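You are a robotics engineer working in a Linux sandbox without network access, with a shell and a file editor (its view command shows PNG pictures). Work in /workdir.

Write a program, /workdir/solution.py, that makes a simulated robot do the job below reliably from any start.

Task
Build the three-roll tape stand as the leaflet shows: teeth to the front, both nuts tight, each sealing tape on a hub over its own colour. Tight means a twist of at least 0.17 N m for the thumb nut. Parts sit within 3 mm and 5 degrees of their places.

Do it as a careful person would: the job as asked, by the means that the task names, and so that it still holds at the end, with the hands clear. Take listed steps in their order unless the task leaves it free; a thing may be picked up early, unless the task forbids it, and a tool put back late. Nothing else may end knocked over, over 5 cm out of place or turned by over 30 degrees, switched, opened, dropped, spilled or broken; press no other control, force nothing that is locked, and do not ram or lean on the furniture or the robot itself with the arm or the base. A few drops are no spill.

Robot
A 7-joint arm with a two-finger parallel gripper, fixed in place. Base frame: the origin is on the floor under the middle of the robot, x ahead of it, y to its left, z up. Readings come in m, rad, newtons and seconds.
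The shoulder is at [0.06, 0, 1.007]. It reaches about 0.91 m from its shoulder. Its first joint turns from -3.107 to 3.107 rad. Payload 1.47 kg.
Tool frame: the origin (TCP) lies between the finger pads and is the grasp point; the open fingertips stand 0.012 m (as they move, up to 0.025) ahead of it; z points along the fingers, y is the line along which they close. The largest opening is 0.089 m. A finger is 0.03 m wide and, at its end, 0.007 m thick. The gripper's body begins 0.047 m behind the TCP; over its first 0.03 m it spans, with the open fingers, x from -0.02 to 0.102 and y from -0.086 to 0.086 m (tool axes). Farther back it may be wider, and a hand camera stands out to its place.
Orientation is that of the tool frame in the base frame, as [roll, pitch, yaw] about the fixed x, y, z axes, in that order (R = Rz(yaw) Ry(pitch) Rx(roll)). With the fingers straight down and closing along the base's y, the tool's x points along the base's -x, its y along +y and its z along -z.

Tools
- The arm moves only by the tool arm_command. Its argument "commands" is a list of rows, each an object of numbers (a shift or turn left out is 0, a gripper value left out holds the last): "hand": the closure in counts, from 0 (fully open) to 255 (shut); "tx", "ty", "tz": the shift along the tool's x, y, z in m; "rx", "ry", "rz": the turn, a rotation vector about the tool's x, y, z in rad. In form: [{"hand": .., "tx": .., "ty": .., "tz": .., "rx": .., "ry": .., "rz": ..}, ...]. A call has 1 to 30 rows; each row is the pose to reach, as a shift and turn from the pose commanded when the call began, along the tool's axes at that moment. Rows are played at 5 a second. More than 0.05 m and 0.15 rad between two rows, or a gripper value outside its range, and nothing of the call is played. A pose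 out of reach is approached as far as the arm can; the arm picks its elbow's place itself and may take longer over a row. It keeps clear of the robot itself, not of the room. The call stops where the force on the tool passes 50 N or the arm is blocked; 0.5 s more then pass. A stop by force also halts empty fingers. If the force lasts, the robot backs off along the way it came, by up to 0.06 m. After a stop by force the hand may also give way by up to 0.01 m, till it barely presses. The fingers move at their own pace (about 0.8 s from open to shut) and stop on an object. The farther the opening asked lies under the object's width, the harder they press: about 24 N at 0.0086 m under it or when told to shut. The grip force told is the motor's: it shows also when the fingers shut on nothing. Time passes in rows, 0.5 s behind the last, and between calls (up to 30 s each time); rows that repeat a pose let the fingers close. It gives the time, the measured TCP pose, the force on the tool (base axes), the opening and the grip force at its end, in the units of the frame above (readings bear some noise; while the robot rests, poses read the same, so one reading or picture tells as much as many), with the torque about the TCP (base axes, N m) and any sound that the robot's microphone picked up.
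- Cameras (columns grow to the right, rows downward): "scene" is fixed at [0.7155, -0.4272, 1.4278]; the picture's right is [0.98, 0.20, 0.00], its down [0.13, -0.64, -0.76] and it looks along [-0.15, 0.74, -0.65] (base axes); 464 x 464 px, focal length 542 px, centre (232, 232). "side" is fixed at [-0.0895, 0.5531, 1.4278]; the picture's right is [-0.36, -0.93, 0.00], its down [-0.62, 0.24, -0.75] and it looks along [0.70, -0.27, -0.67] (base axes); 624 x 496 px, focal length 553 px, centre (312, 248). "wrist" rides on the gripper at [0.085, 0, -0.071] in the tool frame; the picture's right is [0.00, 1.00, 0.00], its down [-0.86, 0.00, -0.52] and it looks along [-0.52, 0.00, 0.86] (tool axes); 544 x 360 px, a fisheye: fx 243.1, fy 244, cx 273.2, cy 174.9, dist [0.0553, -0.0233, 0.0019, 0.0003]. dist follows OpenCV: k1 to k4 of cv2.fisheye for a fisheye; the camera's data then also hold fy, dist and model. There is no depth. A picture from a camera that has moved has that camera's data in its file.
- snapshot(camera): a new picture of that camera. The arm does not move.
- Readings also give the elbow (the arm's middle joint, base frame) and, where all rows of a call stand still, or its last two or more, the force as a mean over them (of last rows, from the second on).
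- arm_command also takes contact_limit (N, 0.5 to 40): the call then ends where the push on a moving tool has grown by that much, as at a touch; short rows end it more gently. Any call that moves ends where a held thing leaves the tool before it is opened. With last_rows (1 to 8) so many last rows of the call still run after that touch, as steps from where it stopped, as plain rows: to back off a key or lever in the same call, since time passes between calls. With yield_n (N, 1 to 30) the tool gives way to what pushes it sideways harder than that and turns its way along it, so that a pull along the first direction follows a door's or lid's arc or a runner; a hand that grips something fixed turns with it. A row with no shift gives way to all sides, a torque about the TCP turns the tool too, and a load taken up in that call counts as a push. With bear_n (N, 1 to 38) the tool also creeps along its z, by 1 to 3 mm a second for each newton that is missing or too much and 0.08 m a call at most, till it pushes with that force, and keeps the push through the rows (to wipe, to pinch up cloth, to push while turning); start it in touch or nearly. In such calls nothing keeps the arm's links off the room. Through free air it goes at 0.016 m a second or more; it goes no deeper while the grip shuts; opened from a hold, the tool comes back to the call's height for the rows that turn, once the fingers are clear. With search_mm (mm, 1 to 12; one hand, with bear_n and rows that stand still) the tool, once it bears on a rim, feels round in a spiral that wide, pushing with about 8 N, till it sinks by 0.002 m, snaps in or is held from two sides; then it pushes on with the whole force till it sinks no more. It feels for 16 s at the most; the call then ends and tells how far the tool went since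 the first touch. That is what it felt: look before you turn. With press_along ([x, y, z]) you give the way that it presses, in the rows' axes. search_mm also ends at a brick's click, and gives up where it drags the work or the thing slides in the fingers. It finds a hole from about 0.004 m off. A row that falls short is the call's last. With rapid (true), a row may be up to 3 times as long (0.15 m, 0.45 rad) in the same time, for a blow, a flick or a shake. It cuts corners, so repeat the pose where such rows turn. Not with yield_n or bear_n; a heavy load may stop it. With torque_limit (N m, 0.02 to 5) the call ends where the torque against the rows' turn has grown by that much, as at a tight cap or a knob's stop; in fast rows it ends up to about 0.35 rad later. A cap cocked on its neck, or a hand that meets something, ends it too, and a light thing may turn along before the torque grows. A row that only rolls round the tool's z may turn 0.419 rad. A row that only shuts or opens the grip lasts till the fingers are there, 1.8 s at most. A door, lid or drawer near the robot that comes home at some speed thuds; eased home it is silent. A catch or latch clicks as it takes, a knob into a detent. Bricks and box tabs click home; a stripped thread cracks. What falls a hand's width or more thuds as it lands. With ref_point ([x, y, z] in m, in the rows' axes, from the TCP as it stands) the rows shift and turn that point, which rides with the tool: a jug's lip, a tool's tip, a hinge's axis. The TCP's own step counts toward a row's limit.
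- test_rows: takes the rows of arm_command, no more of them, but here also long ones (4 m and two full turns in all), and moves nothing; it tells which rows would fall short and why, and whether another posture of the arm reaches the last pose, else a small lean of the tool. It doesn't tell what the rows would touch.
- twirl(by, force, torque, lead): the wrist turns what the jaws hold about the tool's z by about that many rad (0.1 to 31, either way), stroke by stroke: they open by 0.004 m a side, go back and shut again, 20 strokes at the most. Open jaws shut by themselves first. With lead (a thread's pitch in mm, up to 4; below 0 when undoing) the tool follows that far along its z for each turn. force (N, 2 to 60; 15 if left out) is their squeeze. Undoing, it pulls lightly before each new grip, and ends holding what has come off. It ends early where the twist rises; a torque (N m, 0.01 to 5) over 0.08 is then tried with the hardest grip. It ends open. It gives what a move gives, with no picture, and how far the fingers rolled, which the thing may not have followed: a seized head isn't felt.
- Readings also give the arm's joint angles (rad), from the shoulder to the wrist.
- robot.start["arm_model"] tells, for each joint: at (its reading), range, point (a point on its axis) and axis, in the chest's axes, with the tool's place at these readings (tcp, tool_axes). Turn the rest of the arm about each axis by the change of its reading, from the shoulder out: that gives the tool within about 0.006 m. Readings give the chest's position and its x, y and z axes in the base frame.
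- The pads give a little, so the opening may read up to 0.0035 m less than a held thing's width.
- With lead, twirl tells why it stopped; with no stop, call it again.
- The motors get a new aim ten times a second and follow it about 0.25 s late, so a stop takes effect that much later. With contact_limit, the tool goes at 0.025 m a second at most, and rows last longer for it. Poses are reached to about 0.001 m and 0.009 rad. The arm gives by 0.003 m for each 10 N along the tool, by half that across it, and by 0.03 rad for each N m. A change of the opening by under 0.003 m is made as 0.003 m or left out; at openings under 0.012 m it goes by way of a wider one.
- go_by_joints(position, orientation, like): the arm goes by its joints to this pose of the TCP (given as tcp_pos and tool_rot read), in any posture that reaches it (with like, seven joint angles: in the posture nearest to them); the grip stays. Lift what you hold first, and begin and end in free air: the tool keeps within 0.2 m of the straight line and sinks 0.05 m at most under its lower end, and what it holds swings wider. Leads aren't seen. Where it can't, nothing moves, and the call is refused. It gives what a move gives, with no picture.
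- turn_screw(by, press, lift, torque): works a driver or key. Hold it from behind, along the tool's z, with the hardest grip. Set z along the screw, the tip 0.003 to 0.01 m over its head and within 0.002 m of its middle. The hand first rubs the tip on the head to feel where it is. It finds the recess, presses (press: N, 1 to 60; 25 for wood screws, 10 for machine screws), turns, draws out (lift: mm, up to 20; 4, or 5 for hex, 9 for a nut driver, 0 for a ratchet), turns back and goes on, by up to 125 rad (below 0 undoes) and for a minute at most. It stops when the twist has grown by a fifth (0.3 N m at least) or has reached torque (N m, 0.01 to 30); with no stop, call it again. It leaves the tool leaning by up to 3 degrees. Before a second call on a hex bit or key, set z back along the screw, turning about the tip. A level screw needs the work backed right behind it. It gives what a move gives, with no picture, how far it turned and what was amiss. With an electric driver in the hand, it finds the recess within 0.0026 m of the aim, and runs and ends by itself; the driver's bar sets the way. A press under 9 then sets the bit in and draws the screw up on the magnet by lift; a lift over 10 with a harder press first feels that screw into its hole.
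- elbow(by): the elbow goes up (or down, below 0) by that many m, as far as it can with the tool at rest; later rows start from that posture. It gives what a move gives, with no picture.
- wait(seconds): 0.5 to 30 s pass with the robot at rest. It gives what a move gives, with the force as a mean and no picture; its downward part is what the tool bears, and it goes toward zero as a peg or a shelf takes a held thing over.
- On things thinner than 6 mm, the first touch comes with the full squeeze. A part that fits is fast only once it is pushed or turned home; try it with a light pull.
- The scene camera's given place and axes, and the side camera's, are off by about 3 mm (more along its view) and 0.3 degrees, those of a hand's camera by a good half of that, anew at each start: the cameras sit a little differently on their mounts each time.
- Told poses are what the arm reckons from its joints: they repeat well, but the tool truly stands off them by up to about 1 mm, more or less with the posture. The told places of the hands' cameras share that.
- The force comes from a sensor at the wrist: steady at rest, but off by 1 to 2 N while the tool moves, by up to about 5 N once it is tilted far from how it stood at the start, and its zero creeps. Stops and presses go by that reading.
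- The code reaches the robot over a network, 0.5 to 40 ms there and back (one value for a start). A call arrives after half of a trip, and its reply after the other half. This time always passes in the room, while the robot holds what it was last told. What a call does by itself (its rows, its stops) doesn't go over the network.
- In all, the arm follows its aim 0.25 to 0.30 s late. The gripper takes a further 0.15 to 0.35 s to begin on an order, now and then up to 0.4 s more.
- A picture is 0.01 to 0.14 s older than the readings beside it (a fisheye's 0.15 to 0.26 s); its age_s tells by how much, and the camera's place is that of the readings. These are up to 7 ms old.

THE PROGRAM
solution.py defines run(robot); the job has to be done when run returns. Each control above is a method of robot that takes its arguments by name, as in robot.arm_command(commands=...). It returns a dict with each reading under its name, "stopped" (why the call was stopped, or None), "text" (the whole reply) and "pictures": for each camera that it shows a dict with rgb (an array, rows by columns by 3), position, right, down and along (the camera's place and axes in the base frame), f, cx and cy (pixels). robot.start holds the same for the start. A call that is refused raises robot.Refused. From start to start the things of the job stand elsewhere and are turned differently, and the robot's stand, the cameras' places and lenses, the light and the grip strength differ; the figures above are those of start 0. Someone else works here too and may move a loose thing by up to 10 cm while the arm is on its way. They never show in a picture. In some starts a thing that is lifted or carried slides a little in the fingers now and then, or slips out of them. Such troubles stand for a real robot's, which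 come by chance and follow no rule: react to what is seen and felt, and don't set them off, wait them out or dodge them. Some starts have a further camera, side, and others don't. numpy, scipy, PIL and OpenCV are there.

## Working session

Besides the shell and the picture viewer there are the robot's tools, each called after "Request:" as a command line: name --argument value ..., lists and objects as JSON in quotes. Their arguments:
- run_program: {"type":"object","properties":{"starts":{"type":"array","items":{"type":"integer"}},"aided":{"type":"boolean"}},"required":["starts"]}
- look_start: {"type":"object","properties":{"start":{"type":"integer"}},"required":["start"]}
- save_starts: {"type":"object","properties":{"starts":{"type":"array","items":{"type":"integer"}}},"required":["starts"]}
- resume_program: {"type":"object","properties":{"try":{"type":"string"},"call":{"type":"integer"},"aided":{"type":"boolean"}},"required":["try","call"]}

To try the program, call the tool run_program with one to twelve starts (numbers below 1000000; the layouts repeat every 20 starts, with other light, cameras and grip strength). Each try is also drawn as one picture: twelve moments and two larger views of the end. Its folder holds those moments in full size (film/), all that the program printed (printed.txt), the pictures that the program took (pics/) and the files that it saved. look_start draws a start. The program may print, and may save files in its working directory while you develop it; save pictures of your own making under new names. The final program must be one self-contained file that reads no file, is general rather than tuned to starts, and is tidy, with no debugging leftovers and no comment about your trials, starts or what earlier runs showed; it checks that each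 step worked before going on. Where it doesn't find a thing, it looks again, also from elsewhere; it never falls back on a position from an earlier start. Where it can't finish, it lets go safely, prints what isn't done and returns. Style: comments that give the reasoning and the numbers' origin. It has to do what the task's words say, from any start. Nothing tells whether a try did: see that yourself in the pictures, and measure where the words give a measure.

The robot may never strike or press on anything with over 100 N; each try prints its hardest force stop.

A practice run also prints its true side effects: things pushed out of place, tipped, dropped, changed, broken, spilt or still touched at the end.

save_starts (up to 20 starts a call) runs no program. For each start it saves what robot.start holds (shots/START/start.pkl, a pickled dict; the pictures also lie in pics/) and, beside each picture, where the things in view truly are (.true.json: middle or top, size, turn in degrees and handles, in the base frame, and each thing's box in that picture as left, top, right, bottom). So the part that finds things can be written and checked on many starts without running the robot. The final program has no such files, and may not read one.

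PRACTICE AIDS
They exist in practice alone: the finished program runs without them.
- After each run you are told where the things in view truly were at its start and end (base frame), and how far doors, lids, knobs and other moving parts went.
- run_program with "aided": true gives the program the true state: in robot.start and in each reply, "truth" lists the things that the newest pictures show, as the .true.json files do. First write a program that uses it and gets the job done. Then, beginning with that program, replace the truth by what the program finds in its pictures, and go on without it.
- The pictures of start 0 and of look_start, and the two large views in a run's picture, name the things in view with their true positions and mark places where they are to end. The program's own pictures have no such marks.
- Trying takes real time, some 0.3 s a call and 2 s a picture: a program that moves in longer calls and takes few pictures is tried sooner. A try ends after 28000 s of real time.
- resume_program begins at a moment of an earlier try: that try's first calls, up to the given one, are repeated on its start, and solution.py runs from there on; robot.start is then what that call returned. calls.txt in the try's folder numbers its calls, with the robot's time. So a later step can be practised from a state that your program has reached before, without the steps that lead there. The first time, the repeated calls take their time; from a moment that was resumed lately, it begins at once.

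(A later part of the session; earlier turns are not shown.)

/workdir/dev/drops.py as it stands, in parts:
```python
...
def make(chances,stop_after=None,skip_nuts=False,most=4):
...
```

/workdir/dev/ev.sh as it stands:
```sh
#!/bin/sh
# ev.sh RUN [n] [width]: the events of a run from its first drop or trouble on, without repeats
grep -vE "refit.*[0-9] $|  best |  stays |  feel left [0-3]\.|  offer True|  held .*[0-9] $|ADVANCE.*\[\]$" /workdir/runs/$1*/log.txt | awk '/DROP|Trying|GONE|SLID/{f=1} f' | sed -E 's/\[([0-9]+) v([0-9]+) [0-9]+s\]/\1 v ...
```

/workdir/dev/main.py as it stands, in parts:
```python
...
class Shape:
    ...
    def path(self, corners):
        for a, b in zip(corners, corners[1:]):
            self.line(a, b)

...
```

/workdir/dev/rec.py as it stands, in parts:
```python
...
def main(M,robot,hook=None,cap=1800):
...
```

View /workdir/v/a.png

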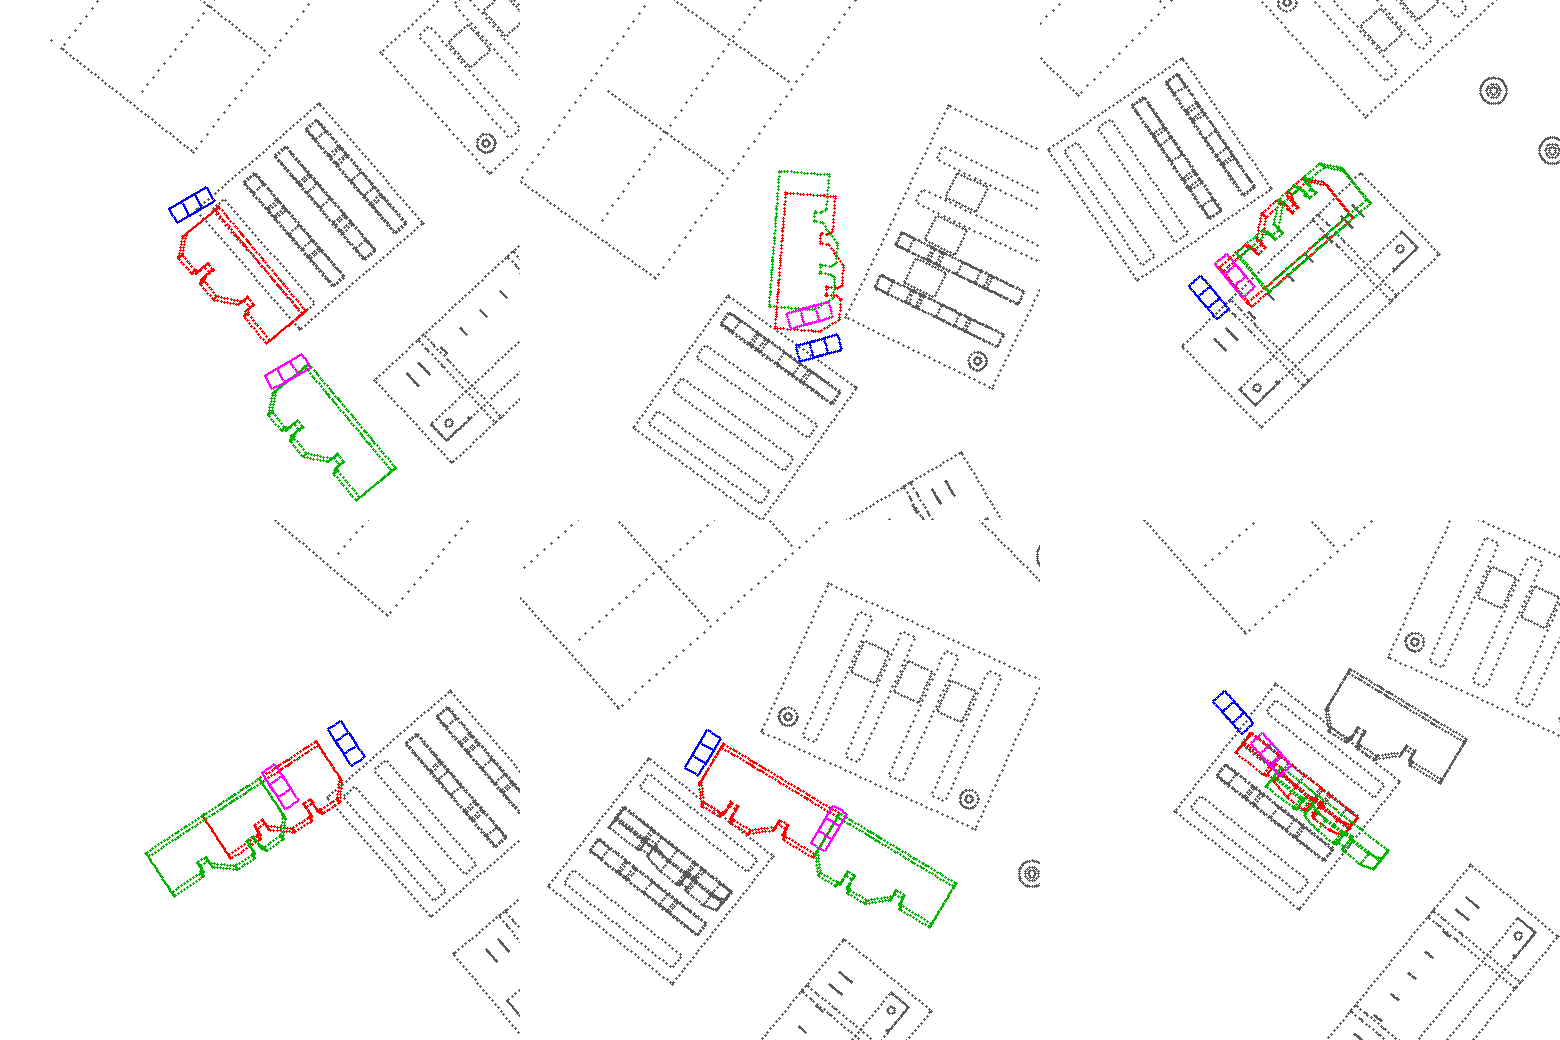

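```bash
cd /workdir && cat > solution.py <<'EOF'
import sys
sys.path.insert(0,'/workdir/dev')
import rec,main,drops
def run(robot): rec.main(main,robot,drops.make({'tape on its hub':0.6},most=2),cap=2400)
EOF
```

```text
(no output)
```

Request:
run_program --starts '[50,51,52,53,54,55,56,57,58,59]' --aided true

```text
start 50: the program ran to its end; ended at 4725 s after 3210 calls; force stops 0; side effects: none; picture: runs/029_start50/film.png
truly, at the start (base frame, m): tape stand base middle [0.428, 0.291, 0.769], turned -39.0 degrees; cheek plate middle [0.279, 0.528, 0.764], turned -41.0 degrees; cheek plate middle [0.306, 0.505, 0.764], turned -41.0 degrees; cheek plate middle [0.333, 0.481, 0.764], turned 139.0 degrees; cheek plate middle [0.361, 0.458, 0.764], turned -41.0 degrees; sealing tape middle [0.593, 0.078, 0.767], turned -39.0 degrees; roll hub middle [0.479, 0.056, 0.756], turned -39.0 degrees; sealing tape middle [0.65, 0.148, 0.767], turned -39.0 degrees; roll hub middle [0.536, 0.125, 0.756], turned -39.0 degrees; sealing tape middle [0.536, 0.009, 0.767], turned -39.0 degrees; roll hub middle [0.593, 0.195, 0.756], turned -39.0 degrees; guide rod middle [0.177, 0.428, 0.75], turned -32.0 degrees; tear bar middle [0.151, 0.386, 0.754], turned -32.0 degrees; thumb nut middle [0.343, 0.148, 0.737], turned 78.0 degrees; thumb nut middle [0.406, 0.152, 0.737], turned 149.0 degrees; roll holder middle [0.571, 0.096, 0.742], turned -39.0 degrees
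truly, at the end (base frame, m): tape stand base middle [0.427, 0.29, 0.769], turned -38.0 degrees; cheek plate middle [0.378, 0.329, 0.772], turned -38.0 degrees; cheek plate middle [0.411, 0.303, 0.772], turned -38.0 degrees; cheek plate middle [0.444, 0.277, 0.772], turned -38.0 degrees; cheek plate middle [0.476, 0.251, 0.772], turned -38.0 degrees; sealing tape middle [0.409, 0.335, 0.789], turned 52.0 degrees; roll hub middle [0.402, 0.133, 0.743], turned -146.0 degrees; sealing tape middle [0.441, 0.31, 0.789], turned -127.0 degrees; roll hub middle [0.409, 0.335, 0.79], turned 52.0 degrees; sealing tape middle [0.537, 0.008, 0.767], turned 123.0 degrees; roll hub middle [0.442, 0.31, 0.79], turned 52.0 degrees; guide rod middle [0.414, 0.272, 0.782], turned -39.0 degrees; tear bar middle [0.396, 0.25, 0.796], turned -38.0 degrees; thumb nut middle [0.327, 0.305, 0.803], turned -56.0 degrees; thumb nut middle [0.465, 0.196, 0.803], turned -152.0 degrees; roll holder middle [0.572, 0.096, 0.742], turned -39.0 degrees
FAILED TimeoutError('real time cap')
TimeoutError: real time cap

start 51: the program ran to its end; ended at 2587 s after 1174 calls; force stops 0; side effects: none; picture: runs/029_start51/film.png
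truly, at the start (base frame, m): tape stand base middle [0.509, -0.191, 0.769], turned 128.0 degrees; cheek plate middle [0.567, 0.099, 0.764], turned -104.0 degrees; cheek plate middle [0.558, 0.064, 0.764], turned -104.0 degrees; cheek plate middle [0.549, 0.029, 0.764], turned 76.0 degrees; cheek plate middle [0.54, -0.005, 0.764], turned -104.0 degrees; sealing tape middle [0.47, -0.441, 0.767], turned -93.0 degrees; roll hub middle [0.384, -0.362, 0.756], turned -93.0 degrees; sealing tape middle [0.56, -0.446, 0.767], turned -93.0 degrees; roll hub middle [0.474, -0.367, 0.756], turned -93.0 degrees; sealing tape middle [0.38, -0.436, 0.767], turned -93.0 degrees; roll hub middle [0.564, -0.372, 0.756], turned -93.0 degrees; guide rod middle [0.35, 0.094, 0.75], turned -86.0 degrees; tear bar middle [0.301, 0.091, 0.754], turned -86.0 degrees; thumb nut middle [0.309, -0.06, 0.737], turned 130.0 degrees; thumb nut middle [0.353, -0.171, 0.737], turned -21.0 degrees; roll holder middle [0.472, -0.413, 0.742], turned -93.0 degrees
truly, at the end (base frame, m): tape stand base middle [0.509, -0.191, 0.769], turned 128.0 degrees; cheek plate middle [0.548, -0.24, 0.772], turned 128.0 degrees; cheek plate middle [0.522, -0.208, 0.772], turned 128.0 degrees; cheek plate middle [0.495, -0.175, 0.772], turned 128.0 degrees; cheek plate middle [0.47, -0.142, 0.772], turned 129.0 degrees; sealing tape middle [0.517, -0.24, 0.789], turned 39.0 degrees; roll hub middle [0.294, -0.329, 0.743], turned -55.0 degrees; sealing tape middle [0.49, -0.206, 0.789], turned 38.0 degrees; roll hub middle [0.516, -0.239, 0.79], turned -140.0 degrees; sealing tape middle [0.381, -0.437, 0.767], turned -133.0 degrees; roll hub middle [0.49, -0.206, 0.79], turned -142.0 degrees; guide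 rod middle [0.526, -0.177, 0.782], turned -51.0 degrees; tear bar middle [0.548, -0.16, 0.796], turned 129.0 degrees; thumb nut middle [0.493, -0.091, 0.803], turned 10.0 degrees; thumb nut middle [0.603, -0.229, 0.803], turned -5.0 degrees; roll holder middle [0.472, -0.413, 0.742], turned -93.0 degrees
truly, parts that move: teal mailer right inner wall turns from 90 (shut) to 0 (open) degrees: 0 at the start, 0 to 0 on the way, 0 at the end
Not done: fitting a roll of tape

start 52: the program ran to its end; ended at 3941 s after 2610 calls; force stops 0; side effects: ts hub1 on the floor; picture: runs/029_start52/film.png
truly, at the start (base frame, m): tape stand base middle [0.5, 0.292, 0.769], turned 159.0 degrees; cheek plate middle [0.28, 0.545, 0.764], turned -49.0 degrees; cheek plate middle [0.304, 0.518, 0.764], turned -49.0 degrees; cheek plate middle [0.327, 0.491, 0.764], turned 131.0 degrees; cheek plate middle [0.351, 0.464, 0.764], turned -49.0 degrees; sealing tape middle [0.62, 0.03, 0.767], turned -50.0 degrees; roll hub middle [0.504, 0.029, 0.756], turned -50.0 degrees; sealing tape middle [0.689, 0.087, 0.767], turned -50.0 degrees; roll hub middle [0.573, 0.087, 0.756], turned -50.0 degrees; sealing tape middle [0.551, -0.028, 0.767], turned -50.0 degrees; roll hub middle [0.642, 0.144, 0.756], turned -50.0 degrees; guide rod middle [0.212, 0.416, 0.75], turned -49.0 degrees; tear bar middle [0.175, 0.384, 0.754], turned -49.0 degrees; thumb nut middle [0.293, 0.225, 0.737], turned 117.0 degrees; thumb nut middle [0.421, 0.171, 0.737], turned 76.0 degrees; roll holder middle [0.602, 0.051, 0.742], turned -50.0 degrees
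truly, at the end (base frame, m): tape stand base middle [0.5, 0.292, 0.769], turned 159.0 degrees; cheek plate middle [0.559, 0.27, 0.772], turned 159.0 degrees; cheek plate middle [0.52, 0.285, 0.772], turned 159.0 degrees; cheek plate middle [0.48, 0.299, 0.772], turned 159.0 degrees; cheek plate middle [0.441, 0.315, 0.772], turned 159.0 degrees; sealing tape middle [0.531, 0.255, 0.789], turned 69.0 degrees; roll hub middle [0.286, 0.04, 0.014], turned -86.0 degrees; sealing tape middle [0.689, 0.088, 0.767], turned -164.0 degrees; roll hub middle [0.531, 0.255, 0.79], turned -111.0 degrees; sealing tape middle [0.169, -0.024, 0.074], turned 83.0 degrees; roll hub middle [0.69, 0.088, 0.767], turned -52.0 degrees; guide rod middle [0.507, 0.313, 0.782], turned -21.0 degrees; tear bar middle [0.517, 0.339, 0.796], turned 159.0 degrees; thumb nut middle [0.436, 0.37, 0.803], turned -40.0 degrees; thumb nut middle [0.6, 0.307, 0.803], turned 58.0 degrees; bar holder middle [0.191, 0.398, 0.74], turned -49.0 degrees
FAILED TimeoutError('real time cap')
TimeoutError: real time cap

start 53: the program ran to its end; ended at 1652 s after 986 calls; force stops 0; side effects: none; picture: runs/029_start53/film.png
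truly, at the start (base frame, m): tape stand base middle [0.543, 0.347, 0.769], turned 44.0 degrees; cheek plate middle [0.307, 0.552, 0.764], turned -20.0 degrees; cheek plate middle [0.341, 0.54, 0.764], turned -20.0 degrees; cheek plate middle [0.374, 0.528, 0.764], turned 160.0 degrees; cheek plate middle [0.408, 0.516, 0.764], turned -20.0 degrees; sealing tape middle [0.686, 0.097, 0.767], turned -48.0 degrees; roll hub middle [0.569, 0.091, 0.756], turned -48.0 degrees; sealing tape middle [0.752, 0.157, 0.767], turned -48.0 degrees; roll hub middle [0.636, 0.151, 0.756], turned -48.0 degrees; sealing tape middle [0.619, 0.036, 0.767], turned -48.0 degrees; roll hub middle [0.702, 0.212, 0.756], turned -48.0 degrees; guide rod middle [0.226, 0.454, 0.75], turned -42.0 degrees; tear bar middle [0.193, 0.417, 0.754], turned -42.0 degrees; thumb nut middle [0.349, 0.35, 0.737], turned 171.0 degrees; thumb nut middle [0.436, 0.247, 0.737], turned 105.0 degrees; bar holder middle [0.207, 0.433, 0.74], turned -42.0 degrees
truly, at the end (base frame, m): tape stand base middle [0.533, 0.306, 0.769], turned 80.0 degrees; cheek plate middle [0.522, 0.244, 0.772], turned 80.0 degrees; cheek plate middle [0.529, 0.286, 0.772], turned 80.0 degrees; cheek plate middle [0.537, 0.327, 0.772], turned 80.0 degrees; cheek plate middle [0.544, 0.368, 0.772], turned 80.0 degrees; sealing tape middle [0.501, 0.267, 0.789], turned -10.0 degrees; roll hub middle [0.517, 0.351, 0.79], turned -9.0 degrees; sealing tape middle [0.51, 0.311, 0.789], turned -11.0 degrees; roll hub middle [0.501, 0.267, 0.79], turned -10.0 degrees; sealing tape middle [0.517, 0.35, 0.789], turned 171.0 degrees; roll hub middle [0.51, 0.311, 0.79], turned 169.0 degrees; guide rod middle [0.554, 0.301, 0.782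], turned 80.0 degrees; tear bar middle [0.582, 0.298, 0.796], turned 80.0 degrees; thumb nut middle [0.566, 0.211, 0.803], turned -171.0 degrees; thumb nut middle [0.598, 0.384, 0.803], turned -175.0 degrees; roll holder middle [0.667, 0.117, 0.742], turned -48.0 degrees
The tape stand is built.

start 54: the program ran to its end; ended at 1416 s after 859 calls; force stops 0; side effects: none; picture: runs/029_start54/film.png
truly, at the start (base frame, m): tape stand base middle [0.568, 0.231, 0.769], turned -55.0 degrees; cheek plate middle [0.414, 0.479, 0.764], turned -38.0 degrees; cheek plate middle [0.442, 0.457, 0.764], turned -38.0 degrees; cheek plate middle [0.47, 0.434, 0.764], turned 142.0 degrees; cheek plate middle [0.498, 0.412, 0.764], turned -38.0 degrees; sealing tape middle [0.764, 0.083, 0.767], turned -46.0 degrees; roll hub middle [0.648, 0.074, 0.756], turned -46.0 degrees; sealing tape middle [0.829, 0.146, 0.767], turned -46.0 degrees; roll hub middle [0.712, 0.137, 0.756], turned -46.0 degrees; sealing tape middle [0.699, 0.021, 0.767], turned -46.0 degrees; roll hub middle [0.777, 0.199, 0.756], turned -46.0 degrees; guide rod middle [0.324, 0.371, 0.75], turned -54.0 degrees; tear bar middle [0.284, 0.342, 0.754], turned -54.0 degrees; thumb nut middle [0.491, 0.076, 0.737], turned 58.0 degrees; thumb nut middle [0.55, 0.061, 0.737], turned -45.0 degrees; roll holder middle [0.744, 0.103, 0.742], turned -46.0 degrees
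truly, at the end (base frame, m): tape stand base middle [0.568, 0.231, 0.769], turned -55.0 degrees; cheek plate middle [0.532, 0.283, 0.772], turned -55.0 degrees; cheek plate middle [0.556, 0.248, 0.772], turned -55.0 degrees; cheek plate middle [0.58, 0.214, 0.772], turned -55.0 degrees; cheek plate middle [0.604, 0.18, 0.772], turned -55.0 degrees; sealing tape middle [0.562, 0.281, 0.789], turned 36.0 degrees; roll hub middle [0.611, 0.21, 0.79], turned -145.0 degrees; sealing tape middle [0.586, 0.246, 0.789], turned -145.0 degrees; roll hub middle [0.562, 0.281, 0.79], turned 35.0 degrees; sealing tape middle [0.611, 0.21, 0.789], turned -145.0 degrees; roll hub middle [0.587, 0.245, 0.79], turned -145.0 degrees; guide rod middle [0.55, 0.218, 0.782], turned 125.0 degrees; tear bar middle [0.527, 0.202, 0.796], turned -55.0 degrees; thumb nut middle [0.476, 0.275, 0.803], turned -142.0 degrees; thumb nut middle [0.577, 0.13, 0.803], turned -125.0 degrees; cheek holder middle [0.456, 0.446, 0.737], turned -38.0 degrees
The tape stand is built.

start 55: the program ran to its end; ended at 1947 s after 1220 calls; force stops 0; side effects: none; picture: runs/029_start55/film.png
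truly, at the start (base frame, m): tape stand base middle [0.531, 0.341, 0.769], turned 61.0 degrees; cheek plate middle [0.337, 0.544, 0.764], turned -26.0 degrees; cheek plate middle [0.369, 0.528, 0.764], turned -26.0 degrees; cheek plate middle [0.401, 0.512, 0.764], turned 154.0 degrees; cheek plate middle [0.433, 0.496, 0.764], turned -26.0 degrees; sealing tape middle [0.673, 0.138, 0.767], turned -57.0 degrees; roll hub middle [0.557, 0.15, 0.756], turned -57.0 degrees; sealing tape middle [0.748, 0.188, 0.767], turned -57.0 degrees; roll hub middle [0.632, 0.2, 0.756], turned -57.0 degrees; sealing tape middle [0.598, 0.088, 0.767], turned -57.0 degrees; roll hub middle [0.707, 0.249, 0.756], turned -57.0 degrees; guide rod middle [0.269, 0.433, 0.75], turned -46.0 degrees; tear bar middle [0.233, 0.399, 0.754], turned -46.0 degrees; thumb nut middle [0.359, 0.23, 0.737], turned -144.0 degrees; thumb nut middle [0.379, 0.168, 0.737], turned -101.0 degrees; roll holder middle [0.657, 0.161, 0.742], turned -57.0 degrees
truly, at the end (base frame, m): tape stand base middle [0.521, 0.329, 0.769], turned 111.0 degrees; cheek plate middle [0.544, 0.271, 0.772], turned 111.0 degrees; cheek plate middle [0.529, 0.31, 0.772], turned 111.0 degrees; cheek plate middle [0.513, 0.349, 0.772], turned 111.0 degrees; cheek plate middle [0.499, 0.388, 0.772], turned 111.0 degrees; sealing tape middle [0.515, 0.28, 0.789], turned 22.0 degrees; roll hub middle [0.484, 0.359, 0.79], turned 20.0 degrees; sealing tape middle [0.499, 0.319, 0.789], turned 22.0 degrees; roll hub middle [0.515, 0.282, 0.79], turned 22.0 degrees; sealing tape middle [0.484, 0.36, 0.789], turned 21.0 degrees; roll hub middle [0.498, 0.321, 0.79], turned 22.0 degrees; guide rod middle [0.541, 0.338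, 0.782], turned -69.0 degrees; tear bar middle [0.568, 0.348, 0.796], turned 111.0 degrees; thumb nut middle [0.6, 0.265, 0.803], turned -31.0 degrees; thumb nut middle [0.536, 0.429, 0.803], turned -89.0 degrees; roll holder middle [0.658, 0.161, 0.742], turned -57.0 degrees
The tape stand is built.

start 56: the program ran to its end; ended at 1472 s after 848 calls; force stops 0; side effects: none; picture: runs/029_start56/film.png
truly, at the start (base frame, m): tape stand base middle [0.431, 0.325, 0.769], turned -39.0 degrees; cheek plate middle [0.305, 0.564, 0.764], turned -45.0 degrees; cheek plate middle [0.33, 0.539, 0.764], turned -45.0 degrees; cheek plate middle [0.356, 0.513, 0.764], turned 135.0 degrees; cheek plate middle [0.381, 0.488, 0.764], turned -45.0 degrees; sealing tape middle [0.626, 0.089, 0.767], turned -43.0 degrees; roll hub middle [0.511, 0.073, 0.756], turned -43.0 degrees; sealing tape middle [0.687, 0.155, 0.767], turned -43.0 degrees; roll hub middle [0.572, 0.139, 0.756], turned -43.0 degrees; sealing tape middle [0.565, 0.022, 0.767], turned -43.0 degrees; roll hub middle [0.633, 0.205, 0.756], turned -43.0 degrees; guide rod middle [0.204, 0.437, 0.75], turned -51.0 degrees; tear bar middle [0.166, 0.406, 0.754], turned -51.0 degrees; thumb nut middle [0.29, 0.244, 0.737], turned -136.0 degrees; thumb nut middle [0.41, 0.13, 0.737], turned 34.0 degrees; roll holder middle [0.606, 0.107, 0.742], turned -43.0 degrees
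truly, at the end (base frame, m): tape stand base middle [0.43, 0.325, 0.769], turned -39.0 degrees; cheek plate middle [0.381, 0.365, 0.772], turned -39.0 degrees; cheek plate middle [0.414, 0.339, 0.772], turned -39.0 degrees; cheek plate middle [0.447, 0.312, 0.772], turned -39.0 degrees; cheek plate middle [0.479, 0.286, 0.772], turned -39.0 degrees; sealing tape middle [0.412, 0.37, 0.789], turned 52.0 degrees; roll hub middle [0.478, 0.318, 0.79], turned -129.0 degrees; sealing tape middle [0.445, 0.345, 0.789], turned 50.0 degrees; roll hub middle [0.413, 0.37, 0.79], turned -128.0 degrees; sealing tape middle [0.478, 0.318, 0.789], turned 51.0 degrees; roll hub middle [0.446, 0.345, 0.79], turned -129.0 degrees; guide rod middle [0.416, 0.309, 0.782], turned -39.0 degrees; tear bar middle [0.399, 0.286, 0.796], turned -38.0 degrees; thumb nut middle [0.33, 0.341, 0.803], turned 127.0 degrees; thumb nut middle [0.467, 0.231, 0.803], turned 142.0 degrees; tape stand leaflet middle [0.682, 0.385, 0.863], turned -47.0 degrees
The tape stand is built.

start 57: the program ran to its end; ended at 2094 s after 1305 calls; force stops 0; side effects: none; picture: runs/029_start57/film.png
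truly, at the start (base frame, m): tape stand base middle [0.523, 0.294, 0.769], turned -39.0 degrees; cheek plate middle [0.329, 0.546, 0.764], turned -52.0 degrees; cheek plate middle [0.351, 0.517, 0.764], turned -52.0 degrees; cheek plate middle [0.373, 0.489, 0.764], turned 128.0 degrees; cheek plate middle [0.395, 0.46, 0.764], turned -52.0 degrees; sealing tape middle [0.704, 0.098, 0.767], turned -50.0 degrees; roll hub middle [0.588, 0.096, 0.756], turned -50.0 degrees; sealing tape middle [0.773, 0.157, 0.767], turned -50.0 degrees; roll hub middle [0.656, 0.155, 0.756], turned -50.0 degrees; sealing tape middle [0.636, 0.04, 0.767], turned -50.0 degrees; roll hub middle [0.725, 0.213, 0.756], turned -50.0 degrees; guide rod middle [0.239, 0.405, 0.75], turned -42.0 degrees; tear bar middle [0.206, 0.369, 0.754], turned -42.0 degrees; thumb nut middle [0.353, 0.232, 0.737], turned -159.0 degrees; thumb nut middle [0.474, 0.151, 0.737], turned -26.0 degrees; bar holder middle [0.22, 0.385, 0.74], turned -42.0 degrees
truly, at the end (base frame, m): tape stand base middle [0.523, 0.294, 0.769], turned -39.0 degrees; cheek plate middle [0.474, 0.334, 0.772], turned -39.0 degrees; cheek plate middle [0.508, 0.308, 0.772], turned -40.0 degrees; cheek plate middle [0.54, 0.281, 0.772], turned -39.0 degrees; cheek plate middle [0.572, 0.254, 0.772], turned -39.0 degrees; sealing tape middle [0.506, 0.34, 0.789], turned 53.0 degrees; roll hub middle [0.571, 0.287, 0.79], turned 50.0 degrees; sealing tape middle [0.538, 0.314, 0.789], turned -129.0 degrees; roll hub middle [0.506, 0.34, 0.79], turned -129.0 degrees; sealing tape middle [0.571, 0.287, 0.789], turned -129.0 degrees; roll hub middle [0.538, 0.314, 0.79], turned -129.0 degrees; guide rod middle [0.51,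 0.277, 0.782], turned -39.0 degrees; tear bar middle [0.492, 0.255, 0.796], turned -40.0 degrees; thumb nut middle [0.559, 0.2, 0.803], turned -4.0 degrees; thumb nut middle [0.424, 0.312, 0.803], turned -103.0 degrees; tape stand leaflet middle [0.707, 0.471, 0.863], turned -46.0 degrees
The tape stand is built.

start 58: the program ran to its end; ended at 1193 s after 676 calls; force stops 0; side effects: none; picture: runs/029_start58/film.png
truly, at the start (base frame, m): tape stand base middle [0.503, -0.195, 0.769], turned 29.0 degrees; cheek plate middle [0.518, 0.127, 0.764], turned -79.0 degrees; cheek plate middle [0.525, 0.091, 0.764], turned -79.0 degrees; cheek plate middle [0.532, 0.056, 0.764], turned 101.0 degrees; cheek plate middle [0.539, 0.021, 0.764], turned -79.0 degrees; sealing tape middle [0.439, -0.478, 0.767], turned -85.0 degrees; roll hub middle [0.342, -0.412, 0.756], turned -85.0 degrees; sealing tape middle [0.528, -0.469, 0.767], turned -85.0 degrees; roll hub middle [0.432, -0.404, 0.756], turned -85.0 degrees; sealing tape middle [0.349, -0.486, 0.767], turned -85.0 degrees; roll hub middle [0.522, -0.396, 0.756], turned -85.0 degrees; guide rod middle [0.379, 0.098, 0.75], turned -95.0 degrees; tear bar middle [0.33, 0.103, 0.754], turned -95.0 degrees; thumb nut middle [0.292, -0.216, 0.737], turned -66.0 degrees; thumb nut middle [0.322, -0.162, 0.737], turned -59.0 degrees; roll holder middle [0.436, -0.45, 0.742], turned -85.0 degrees
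truly, at the end (base frame, m): tape stand base middle [0.503, -0.195, 0.769], turned 28.0 degrees; cheek plate middle [0.448, -0.225, 0.772], turned 28.0 degrees; cheek plate middle [0.485, -0.204, 0.772], turned 28.0 degrees; cheek plate middle [0.522, -0.184, 0.772], turned 28.0 degrees; cheek plate middle [0.559, -0.165, 0.772], turned 28.0 degrees; sealing tape middle [0.456, -0.192, 0.789], turned -59.0 degrees; roll hub middle [0.53, -0.153, 0.79], turned 117.0 degrees; sealing tape middle [0.493, -0.173, 0.789], turned -62.0 degrees; roll hub middle [0.456, -0.192, 0.79], turned 119.0 degrees; sealing tape middle [0.53, -0.153, 0.789], turned 118.0 degrees; roll hub middle [0.492, -0.173, 0.79], turned 118.0 degrees; guide rod middle [0.514, -0.214, 0.782], turned 28.0 degrees; tear bar middle [0.527, -0.239, 0.796], turned 29.0 degrees; thumb nut middle [0.605, -0.197, 0.803], turned -126.0 degrees; thumb nut middle [0.45, -0.28, 0.803], turned 170.0 degrees; roll holder middle [0.436, -0.45, 0.742], turned -85.0 degrees
truly, parts that move: teal mailer right inner wall turns from 90 (shut) to 0 (open) degrees: 0 at the start, 0 to 0 on the way, 0 at the end
The tape stand is built.

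start 59: the program ran to its end; ended at 2395 s after 1053 calls; force stops 0; side effects: none; picture: runs/029_start59/film.png
truly, at the start (base frame, m): tape stand base middle [0.561, 0.335, 0.769], turned -64.0 degrees; cheek plate middle [0.335, 0.611, 0.764], turned -29.0 degrees; cheek plate middle [0.366, 0.593, 0.764], turned -29.0 degrees; cheek plate middle [0.398, 0.576, 0.764], turned 151.0 degrees; cheek plate middle [0.429, 0.558, 0.764], turned -29.0 degrees; sealing tape middle [0.747, 0.162, 0.767], turned -53.0 degrees; roll hub middle [0.631, 0.166, 0.756], turned -53.0 degrees; sealing tape middle [0.819, 0.216, 0.767], turned -53.0 degrees; roll hub middle [0.702, 0.221, 0.756], turned -53.0 degrees; sealing tape middle [0.675, 0.107, 0.767], turned -53.0 degrees; roll hub middle [0.774, 0.275, 0.756], turned -53.0 degrees; guide rod middle [0.267, 0.474, 0.75], turned -30.0 degrees; tear bar middle [0.242, 0.431, 0.754], turned -30.0 degrees; thumb nut middle [0.381, 0.291, 0.737], turned -21.0 degrees; thumb nut middle [0.508, 0.144, 0.737], turned 4.0 degrees; roll holder middle [0.73, 0.184, 0.742], turned -53.0 degrees
truly, at the end (base frame, m): tape stand base middle [0.561, 0.335, 0.769], turned -64.0 degrees; cheek plate middle [0.533, 0.391, 0.772], turned -64.0 degrees; cheek plate middle [0.552, 0.354, 0.772], turned -64.0 degrees; cheek plate middle [0.57, 0.316, 0.772], turned -64.0 degrees; cheek plate middle [0.589, 0.278, 0.772], turned -64.0 degrees; sealing tape middle [0.563, 0.385, 0.789], turned 27.0 degrees; roll hub middle [0.631, 0.166, 0.756], turned -53.0 degrees; sealing tape middle [0.667, 0.486, 0.758], turned -93.0 degrees; roll hub middle [0.564, 0.384, 0.79], turned 27.0 degrees; sealing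 tape middle [0.675, 0.107, 0.767], turned -53.0 degrees; roll hub middle [0.684, 0.485, 0.757], turned -103.0 degrees; guide rod middle [0.541, 0.326, 0.782], turned 116.0 degrees; tear bar middle [0.517, 0.312, 0.796], turned -64.0 degrees; thumb nut middle [0.477, 0.392, 0.803], turned 68.0 degrees; thumb nut middle [0.555, 0.234, 0.803], turned 4.0 degrees; tape stand leaflet middle [0.777, 0.543, 0.863], turned -48.0 degrees
Not done: fitting a roll of tape, fitting a roll of tape
```

```bash
cd /workdir/dev; for s in 50 51 52; do echo == $s; sh ev.sh 029_start$s 42 135 | grep -v "choose.*None"; done
```

```text
== 50
Trying again: the thumb nut is not where it was
293 v52 ADVANCE ['fitting a thumb nut'] ['thumb nut']
309 v55   GONE thumb nut 3 0.02/0.04 [-2  2  8 -1 -3  0] err [-46.  29.   1.] tilt 0
309 v55 spy 6 r 160 thumb nut [391. 119. 737.] up [-0.0, 0.0, 1.0] 0.67 err [ 1. -0.  0.] tilt 0
310 v55 choose thumb nut ('cost 0.0 w24 lean -0/0 room 3.1', [329.0, 308.0, 808.0], [0.0, 0.0, 1.0])
336 v60   feel left 8.6 calls 2 [-1.1 -0.6 -0.1]
379 v63   tight True [(6.3, ''), (6.3, ''), (6.3, ''), (6.3, ''), (6.3, ''), (6.3, ''), (0.2, 'twist')] [0.21, 0.23, 0.24]
380 v63 choose thumb nut ('cost 0.0 w24 lean 0/0 room 3.4', [466.0, 196.0, 808.0], [0.0, 0.0, 1.0])
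406 v68   feel left 8.6 calls 2 [-0.8 -0.7  1.4]
   STOP 408 arm_command stopped in row 3: it sank and bears again, or is held from two sides; the commanded pose i
454 v71   tight True [(6.3, ''), (6.3, ''), (6.3, ''), (6.3, ''), (6.3, ''), (6.3, ''), (0.0, 'twist')] [0.21, 0.22, 0.27, 0.21, 0.12, 
455 v71 choose roll hub ('cost 0.0 w31 lean 30/30 room 11.7', [594.0, 79.0, 767.0], [0.0, 0.0, 1.0])
483 v76   feel left 13.9 calls 2 [-0.2  0.4  0.7]
489 v77 choose tape on its hub ('cost 0.6 w58 lean 60/-30 room 1.2', [409.0, 335.0, 790.0], [-1.0, 0.0, 0.0])
518 v82   feel left 10.1 calls 2 [-0.1 -0.8  0.6]
524 v83 choose roll hub ('cost 0.0 w31 lean 30/30 room 10.4', [651.0, 148.0, 767.0], [0.0, 0.0, 1.0])
553 v88   feel left 13.1 calls 2 [-0.2  0.3  0.6]
559 v89 choose tape on its hub ('cost 0.0 w58 lean 60/-30 room 3.3', [443.0, 309.0, 790.0], [-1.0, 0.0, 0.0])
595 v92 DROP tape on its hub f 1.03 [443. 309. 874.]
Trying again: dropped on purpose
614 v95   GONE sealing tape 3 0.12/0.16 [ -4  -1   0 -32  38   0] err [ 2. -1. 85.] tilt 90
614 v95 spy 7 r 160 sealing tape [442. 310. 789.] up [-1.0, 0.0, 0.0] 0.70 err [1. 0. 0.] tilt 90
614 v95 tape is tape on its hub [442. 310. 789.] [-1. -0. -0.]
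615 v95 choose roll hub ('cost 0.0 w31 lean 30/30 room 10.0', [536.0, 9.0, 767.0], [0.0, 0.0, 1.0])
642 v100   feel left 12.3 calls 2 [-0.2 -1.4  1. ]
648 v101 choose tape on its hub ('cost 0.0 w58 lean 60/-30 room 2.4', [476.0, 284.0, 789.0], [-1.0, 0.0, 0.0])
675 v104 DROP tape on its hub f 0.75 [493. 213. 876.]
Trying again: dropped on purpose
694 v107   GONE sealing tape 3 0.12/0.13 [ 1  0  1 -8  9  0] err [ 35. -26.  85.] tilt 90
694 v107 spy 8 r 160 sealing tape [528. 194. 749.] up [-0.24, -0.0, 0.97] 0.71 err [ 1.  0. -0.] tilt 164
708 v110 spy 9 r 100 sealing tape [528. 195. 748.] up [-0.27, -0.0, 0.96] 0.69 err [ 1.  1. -1.] tilt 164
708 v110 tape is sealing tape [528. 195. 748.] [-0.3 -0.   1. ]
708 v110 ADVANCE ['fitting a roll of tape'] ['roll hub']
709 v110 choose sealing tape ('cost 0.0 w58 lean 0/-15 room 6.2', [537.0, 9.0, 767.0], [0.0, 0.0, -1.0])
734 v114 ADVANCE ['fitting a roll of tape'] ['sealing tape', 'roll hub']
750 v117 tape is sealing tape [537.   9. 767.] [ 0.  0. -1.]
750 v117 ADVANCE ['fitting a roll of tape'] ['roll hub']
765 v120   GONE roll hub 3 0.08/0.23 [ -3   2  -3  69 -22   0] err [-4.  5. -2.] tilt 180
765 v120 spy 10 r 160 roll hub [533. 190. 750.] up [-0.0, -0.0, -1.0] 0.43 err [ 1.  0. -0.] tilt 180
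772 v120 RAKE roll hub True [533. 190. 750.] [ 4. 19.  0.]
== 51
164 v30   held cheek plate [ 0.1  0.   5.1 -0.4  1.6  1.2] 0.66 w12.0 err [ 0. -0.  1.] tilt 1 SLID
171 v31   feel left 10.7 calls 2 [-0.1 -0.4 -0.4]
   STOP 173 arm_command stopped in row 3: it sank and bears again, or is held from two sides; the commanded pose i
180 v32 choose cheek plate ('cost 0.0 w12 lean 0/0 room 19.7', [471.0, -142.0, 744.0], [0.0, 0.0, 1.0])
213 v38 choose guide rod ('cost 0.0 w8 lean 45/45 room 4.5', [526.0, -178.0, 781.0], [-1.0, 0.0, 0.0])
248 v44 choose tear bar ('cost 0.0 w20 lean 25/25 room 5.1', [548.0, -160.0, 788.0], [0.0, 0.0, 1.0])
277 v49   feel left 19.2 calls 2 [ 0.  -0.5  1. ]
   STOP 279 arm_command stopped in row 3: it sank and bears again, or is held from two sides; the commanded pose i
286 v50 choose thumb nut ('cost 0.0 w24 lean 0/0 room 3.5', [603.0, -229.0, 808.0], [0.0, 0.0, 1.0])
353 v58   tight True [(6.3, ''), (6.3, ''), (6.3, ''), (6.3, ''), (6.3, ''), (6.3, ''), (0.3, 'twist')] [0.2, 0.2, 0.34, 0.32]
354 v58 choose thumb nut ('cost 0.0 w24 lean 0/0 room 3.5', [494.0, -92.0, 808.0], [0.0, 0.0, 1.0])
420 v66   tight True [(6.3, ''), (6.3, ''), (6.3, ''), (6.3, ''), (6.3, ''), (6.3, ''), (0.4, 'twist')] [0.23, 0.29]
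421 v66 choose roll hub ('cost 0.0 w31 lean 30/30 room 11.7', [470.0, -442.0, 766.0], [0.0, 0.0, 1.0])
449 v71   feel left 13.8 calls 2 [ 0.2 -0.4  0.6]
455 v72 choose tape on its hub ('cost 0.6 w58 lean 60/-30 room 1.2', [517.0, -241.0, 790.0], [-1.0, 0.0, 0.0])
473 v74   feel left 6.6 calls 2 [0.3 1.7 1.1]
Trying again: the fingers met something at the tape on its hub
473 v74 ADVANCE ['fitting a roll of tape'] ['tape on its hub']
497 v77 tape is tape on its hub [ 469. -441.  766.] [0. 0. 1.]
498 v77 choose tape on its hub ('cost 0.6 w58 lean 60/-30 room 0.5', [517.0, -241.0, 790.0], [-1.0, 0.0, 0.0])
NEWKEY 517 arm_command heard thud
519 v80 DROP tape on its hub f 0.58 [ 494. -322.  875.]
Trying again: dropped on purpose
537 v83   GONE sealing tape 3 0.09/0.14 [ -7  -1   2   5 -18   0] err [ 14.  39. 123.] tilt 21
537 v83 spy 6 r 160 sealing tape [ 489. -331.  749.] up [-0.32, 0.0, 0.95] 0.50 err [ 0. -0. -3.] tilt 21
537 v83 tape is tape on its hub [ 489. -331.  749.] [-0.3  0.   0.9]
538 v83 choose tape on its hub ('cost 0.9 w58 lean 41/-30 room 1.8', [517.0, -240.0, 789.0], [-1.0, 0.0, 0.0])
564 v88   feel left 13.6 calls 2 [0.6 0.5 0.9]
570 v89 choose roll hub ('cost 0.0 w31 lean 30/30 room 10.1', [561.0, -447.0, 765.0], [0.0, 0.0, 1.0])
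599 v94   feel left 14.8 calls 2 [0.2 0.2 0.4]
605 v95 choose tape on its hub ('cost 0.0 w58 lean 60/-30 room 2.9', [491.0, -207.0, 789.0], [-1.0, 0.0, 0.0])
REFUSED go_by_joints it found no way there; nothing moved {'position': [0.5168591356339269, -0.3370348959497969, 0.9027226651824644], '
REFUSED go_by_joints it found no way there; nothing moved {'position': [0.5108489195424086, -0.31014361993724615, 0.90041181826362], 'l
655 v101 choose roll hub ('cost 0.0 w31 lean 30/30 room 11.1', [380.0, -437.0, 765.0], [0.0, 0.0, 1.0])
NEWKEY 673 go_by_joints heard thud
   STOP 673 go_by_joints the held thing left the tool; the commanded pose is now the measured one
Trying again: the arm was stopped on its way: the held thing left the tool; the commanded pose is now the measured one
689 v107   GONE roll hub 3 0.06/0.07 [ -1   0   4 -26  34   0] err [ 83. -44. 119.] tilt 81
689 v107 spy 7 r 160 roll hub [ 293. -329.  742.] up [-0.99, 0.0, 0.14] 0.60 err [-1. -0. -1.] tilt 81
704 v110 spy 8 r 100 roll hub [ 381. -437.  765.] up [-0.0, 0.0, 1.0] 0.67 err [  87. -108.   22.] tilt 81
718 v113 spy 9 r 100 roll hub [ 381. -437.  764.] up [-0.0, 0.0, 1.0] 0.57 err [  87. -108.   21.] tilt 81
719 v113 choose tape on its hub ('cost 0.0 w58 lean 60/-30 room 2.6', [464.0, -173.0, 789.0], [-1.0, 0.0, 0.0])
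== 52
Trying again: the fingers met something at the tape on its hub
461 v74 ADVANCE ['fitting a roll of tape'] ['tape on its hub']
480 v77 tape is tape on its hub [619.  30. 765.] [0. 0. 1.]
481 v77 choose tape on its hub ('cost 0.9 w58 lean 60/-30 room 3.5', [531.0, 255.0, 789.0], [-1.0, 0.0, 0.0])
493 v79   feel left 5.3 calls 2 [-0.1 -0.4  0.6]
Trying again: the fingers met something at the tape on its hub
493 v79 ADVANCE ['fitting a roll of tape'] ['tape on its hub']
512 v82 tape is tape on its hub [619.  30. 766.] [0. 0. 1.]
513 v82 choose tape on its hub ('cost 0.9 w58 lean 60/-30 room 2.7', [531.0, 255.0, 789.0], [-1.0, 0.0, 0.0])
541 v87   feel left 16.5 calls 2 [-0.1  0.1  0.8]
547 v88 choose roll hub ('cost 0.0 w31 lean 30/30 room 10.6', [689.0, 88.0, 766.0], [0.0, 0.0, 1.0])
577 v93   feel left 13.7 calls 2 [-0.1 -0.4  1. ]
583 v94 choose tape on its hub ('cost 0.0 w58 lean 60/-30 room 1.5', [491.0, 270.0, 789.0], [-1.0, 0.0, 0.0])
NEWKEY 607 arm_command heard thud
609 v97 DROP tape on its hub f 0.43 [601. 170. 883.]
Trying again: dropped on purpose
635 v100   GONE sealing tape 3 0.08/0.08 [ 0  1  0 84 27  0] err [ -4.  -7. 122.] tilt 90
635 v100 spy 6 r 160 sealing tape [594. 189. 757.] up [-1.0, -0.0, 0.0] 0.67 err [-1.  1. -1.] tilt 90
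635 v100 tape is tape on its hub [594. 189. 757.] [-1.  0. -0.]
644 v100 RAKE tape on its hub True [594. 189. 757.] [-83. -54.   0.]
660 v103   GONE sealing tape 3 0.11/0.35 [ -1   2  -2 -99 -32   0] err [ 3.  8. -1.] tilt 90
660 v103 spy 7 r 160 sealing tape [508. 128. 757.] up [-1.0, 0.0, -0.0] 0.64 err [-0.  1. -1.] tilt 90
660 v103 tape is tape on its hub [508. 128. 757.] [-1.  0. -0.]
661 v103 choose tape on its hub ('cost 0.0 w58 lean 45/-45 room -0.7', [689.0, 88.0, 766.0], [0.0, 0.0, 1.0])
706 v110 tape is tape on its hub [689.  88. 766.] [0. 0. 1.]
707 v110 choose tape on its hub ('cost 0.0 w58 lean 60/-30 room 2.6', [491.0, 270.0, 789.0], [-1.0, 0.0, 0.0])
REFUSED go_by_joints it found no way there; nothing moved {'position': [0.5807635091279331, 0.17460408705192657, 0.8969394026010745], '
751 v116 choose roll hub ('cost 0.0 w31 lean 30/30 room 11.4', [550.0, -27.0, 766.0], [0.0, 0.0, 1.0])
779 v121   feel left 15.3 calls 2 [-0.1 -0.1  0.9]
785 v122 choose tape on its hub ('cost 0.0 w58 lean 60/-30 room 1.9', [452.0, 285.0, 789.0], [-1.0, 0.0, 0.0])
REFUSED go_by_joints it found no way there; nothing moved {'position': [0.49199952272872066, 0.11979923046696352, 0.8959055121727135], 
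REFUSED go_by_joints it found no way there; nothing moved {'position': [0.48351942727446484, 0.1510190765603562, 0.8940169971744312], '
REFUSED go_by_joints it found no way there; nothing moved {'position': [0.4750393318202089, 0.18223892265374889, 0.8927655523618252], '
REFUSED go_by_joints it found no way there; nothing moved {'position': [0.4665592363659531, 0.21345876874714162, 0.8917055811332187], '
REFUSED go_by_joints it found no way there; nothing moved {'position': [0.4580791409116972, 0.2446786148405343, 0.8913581951128204], 'l
NEWKEY 825 wait heard thud, thud
826 v125 DROP tape on its hub f 0.87 [462. 246. 874.]
Trying again: dropped on purpose
848 v128   GONE sealing tape 3 0.13/0.16 [-8 -1  0  5 42  0] err [-39.  15.  85.] tilt 90
848 v128 spy 8 r 160 sealing tape [354. 401. 821.] up [-0.74, 0.0, 0.67] 0.21 err [-136.  131.   32.] tilt 90
```

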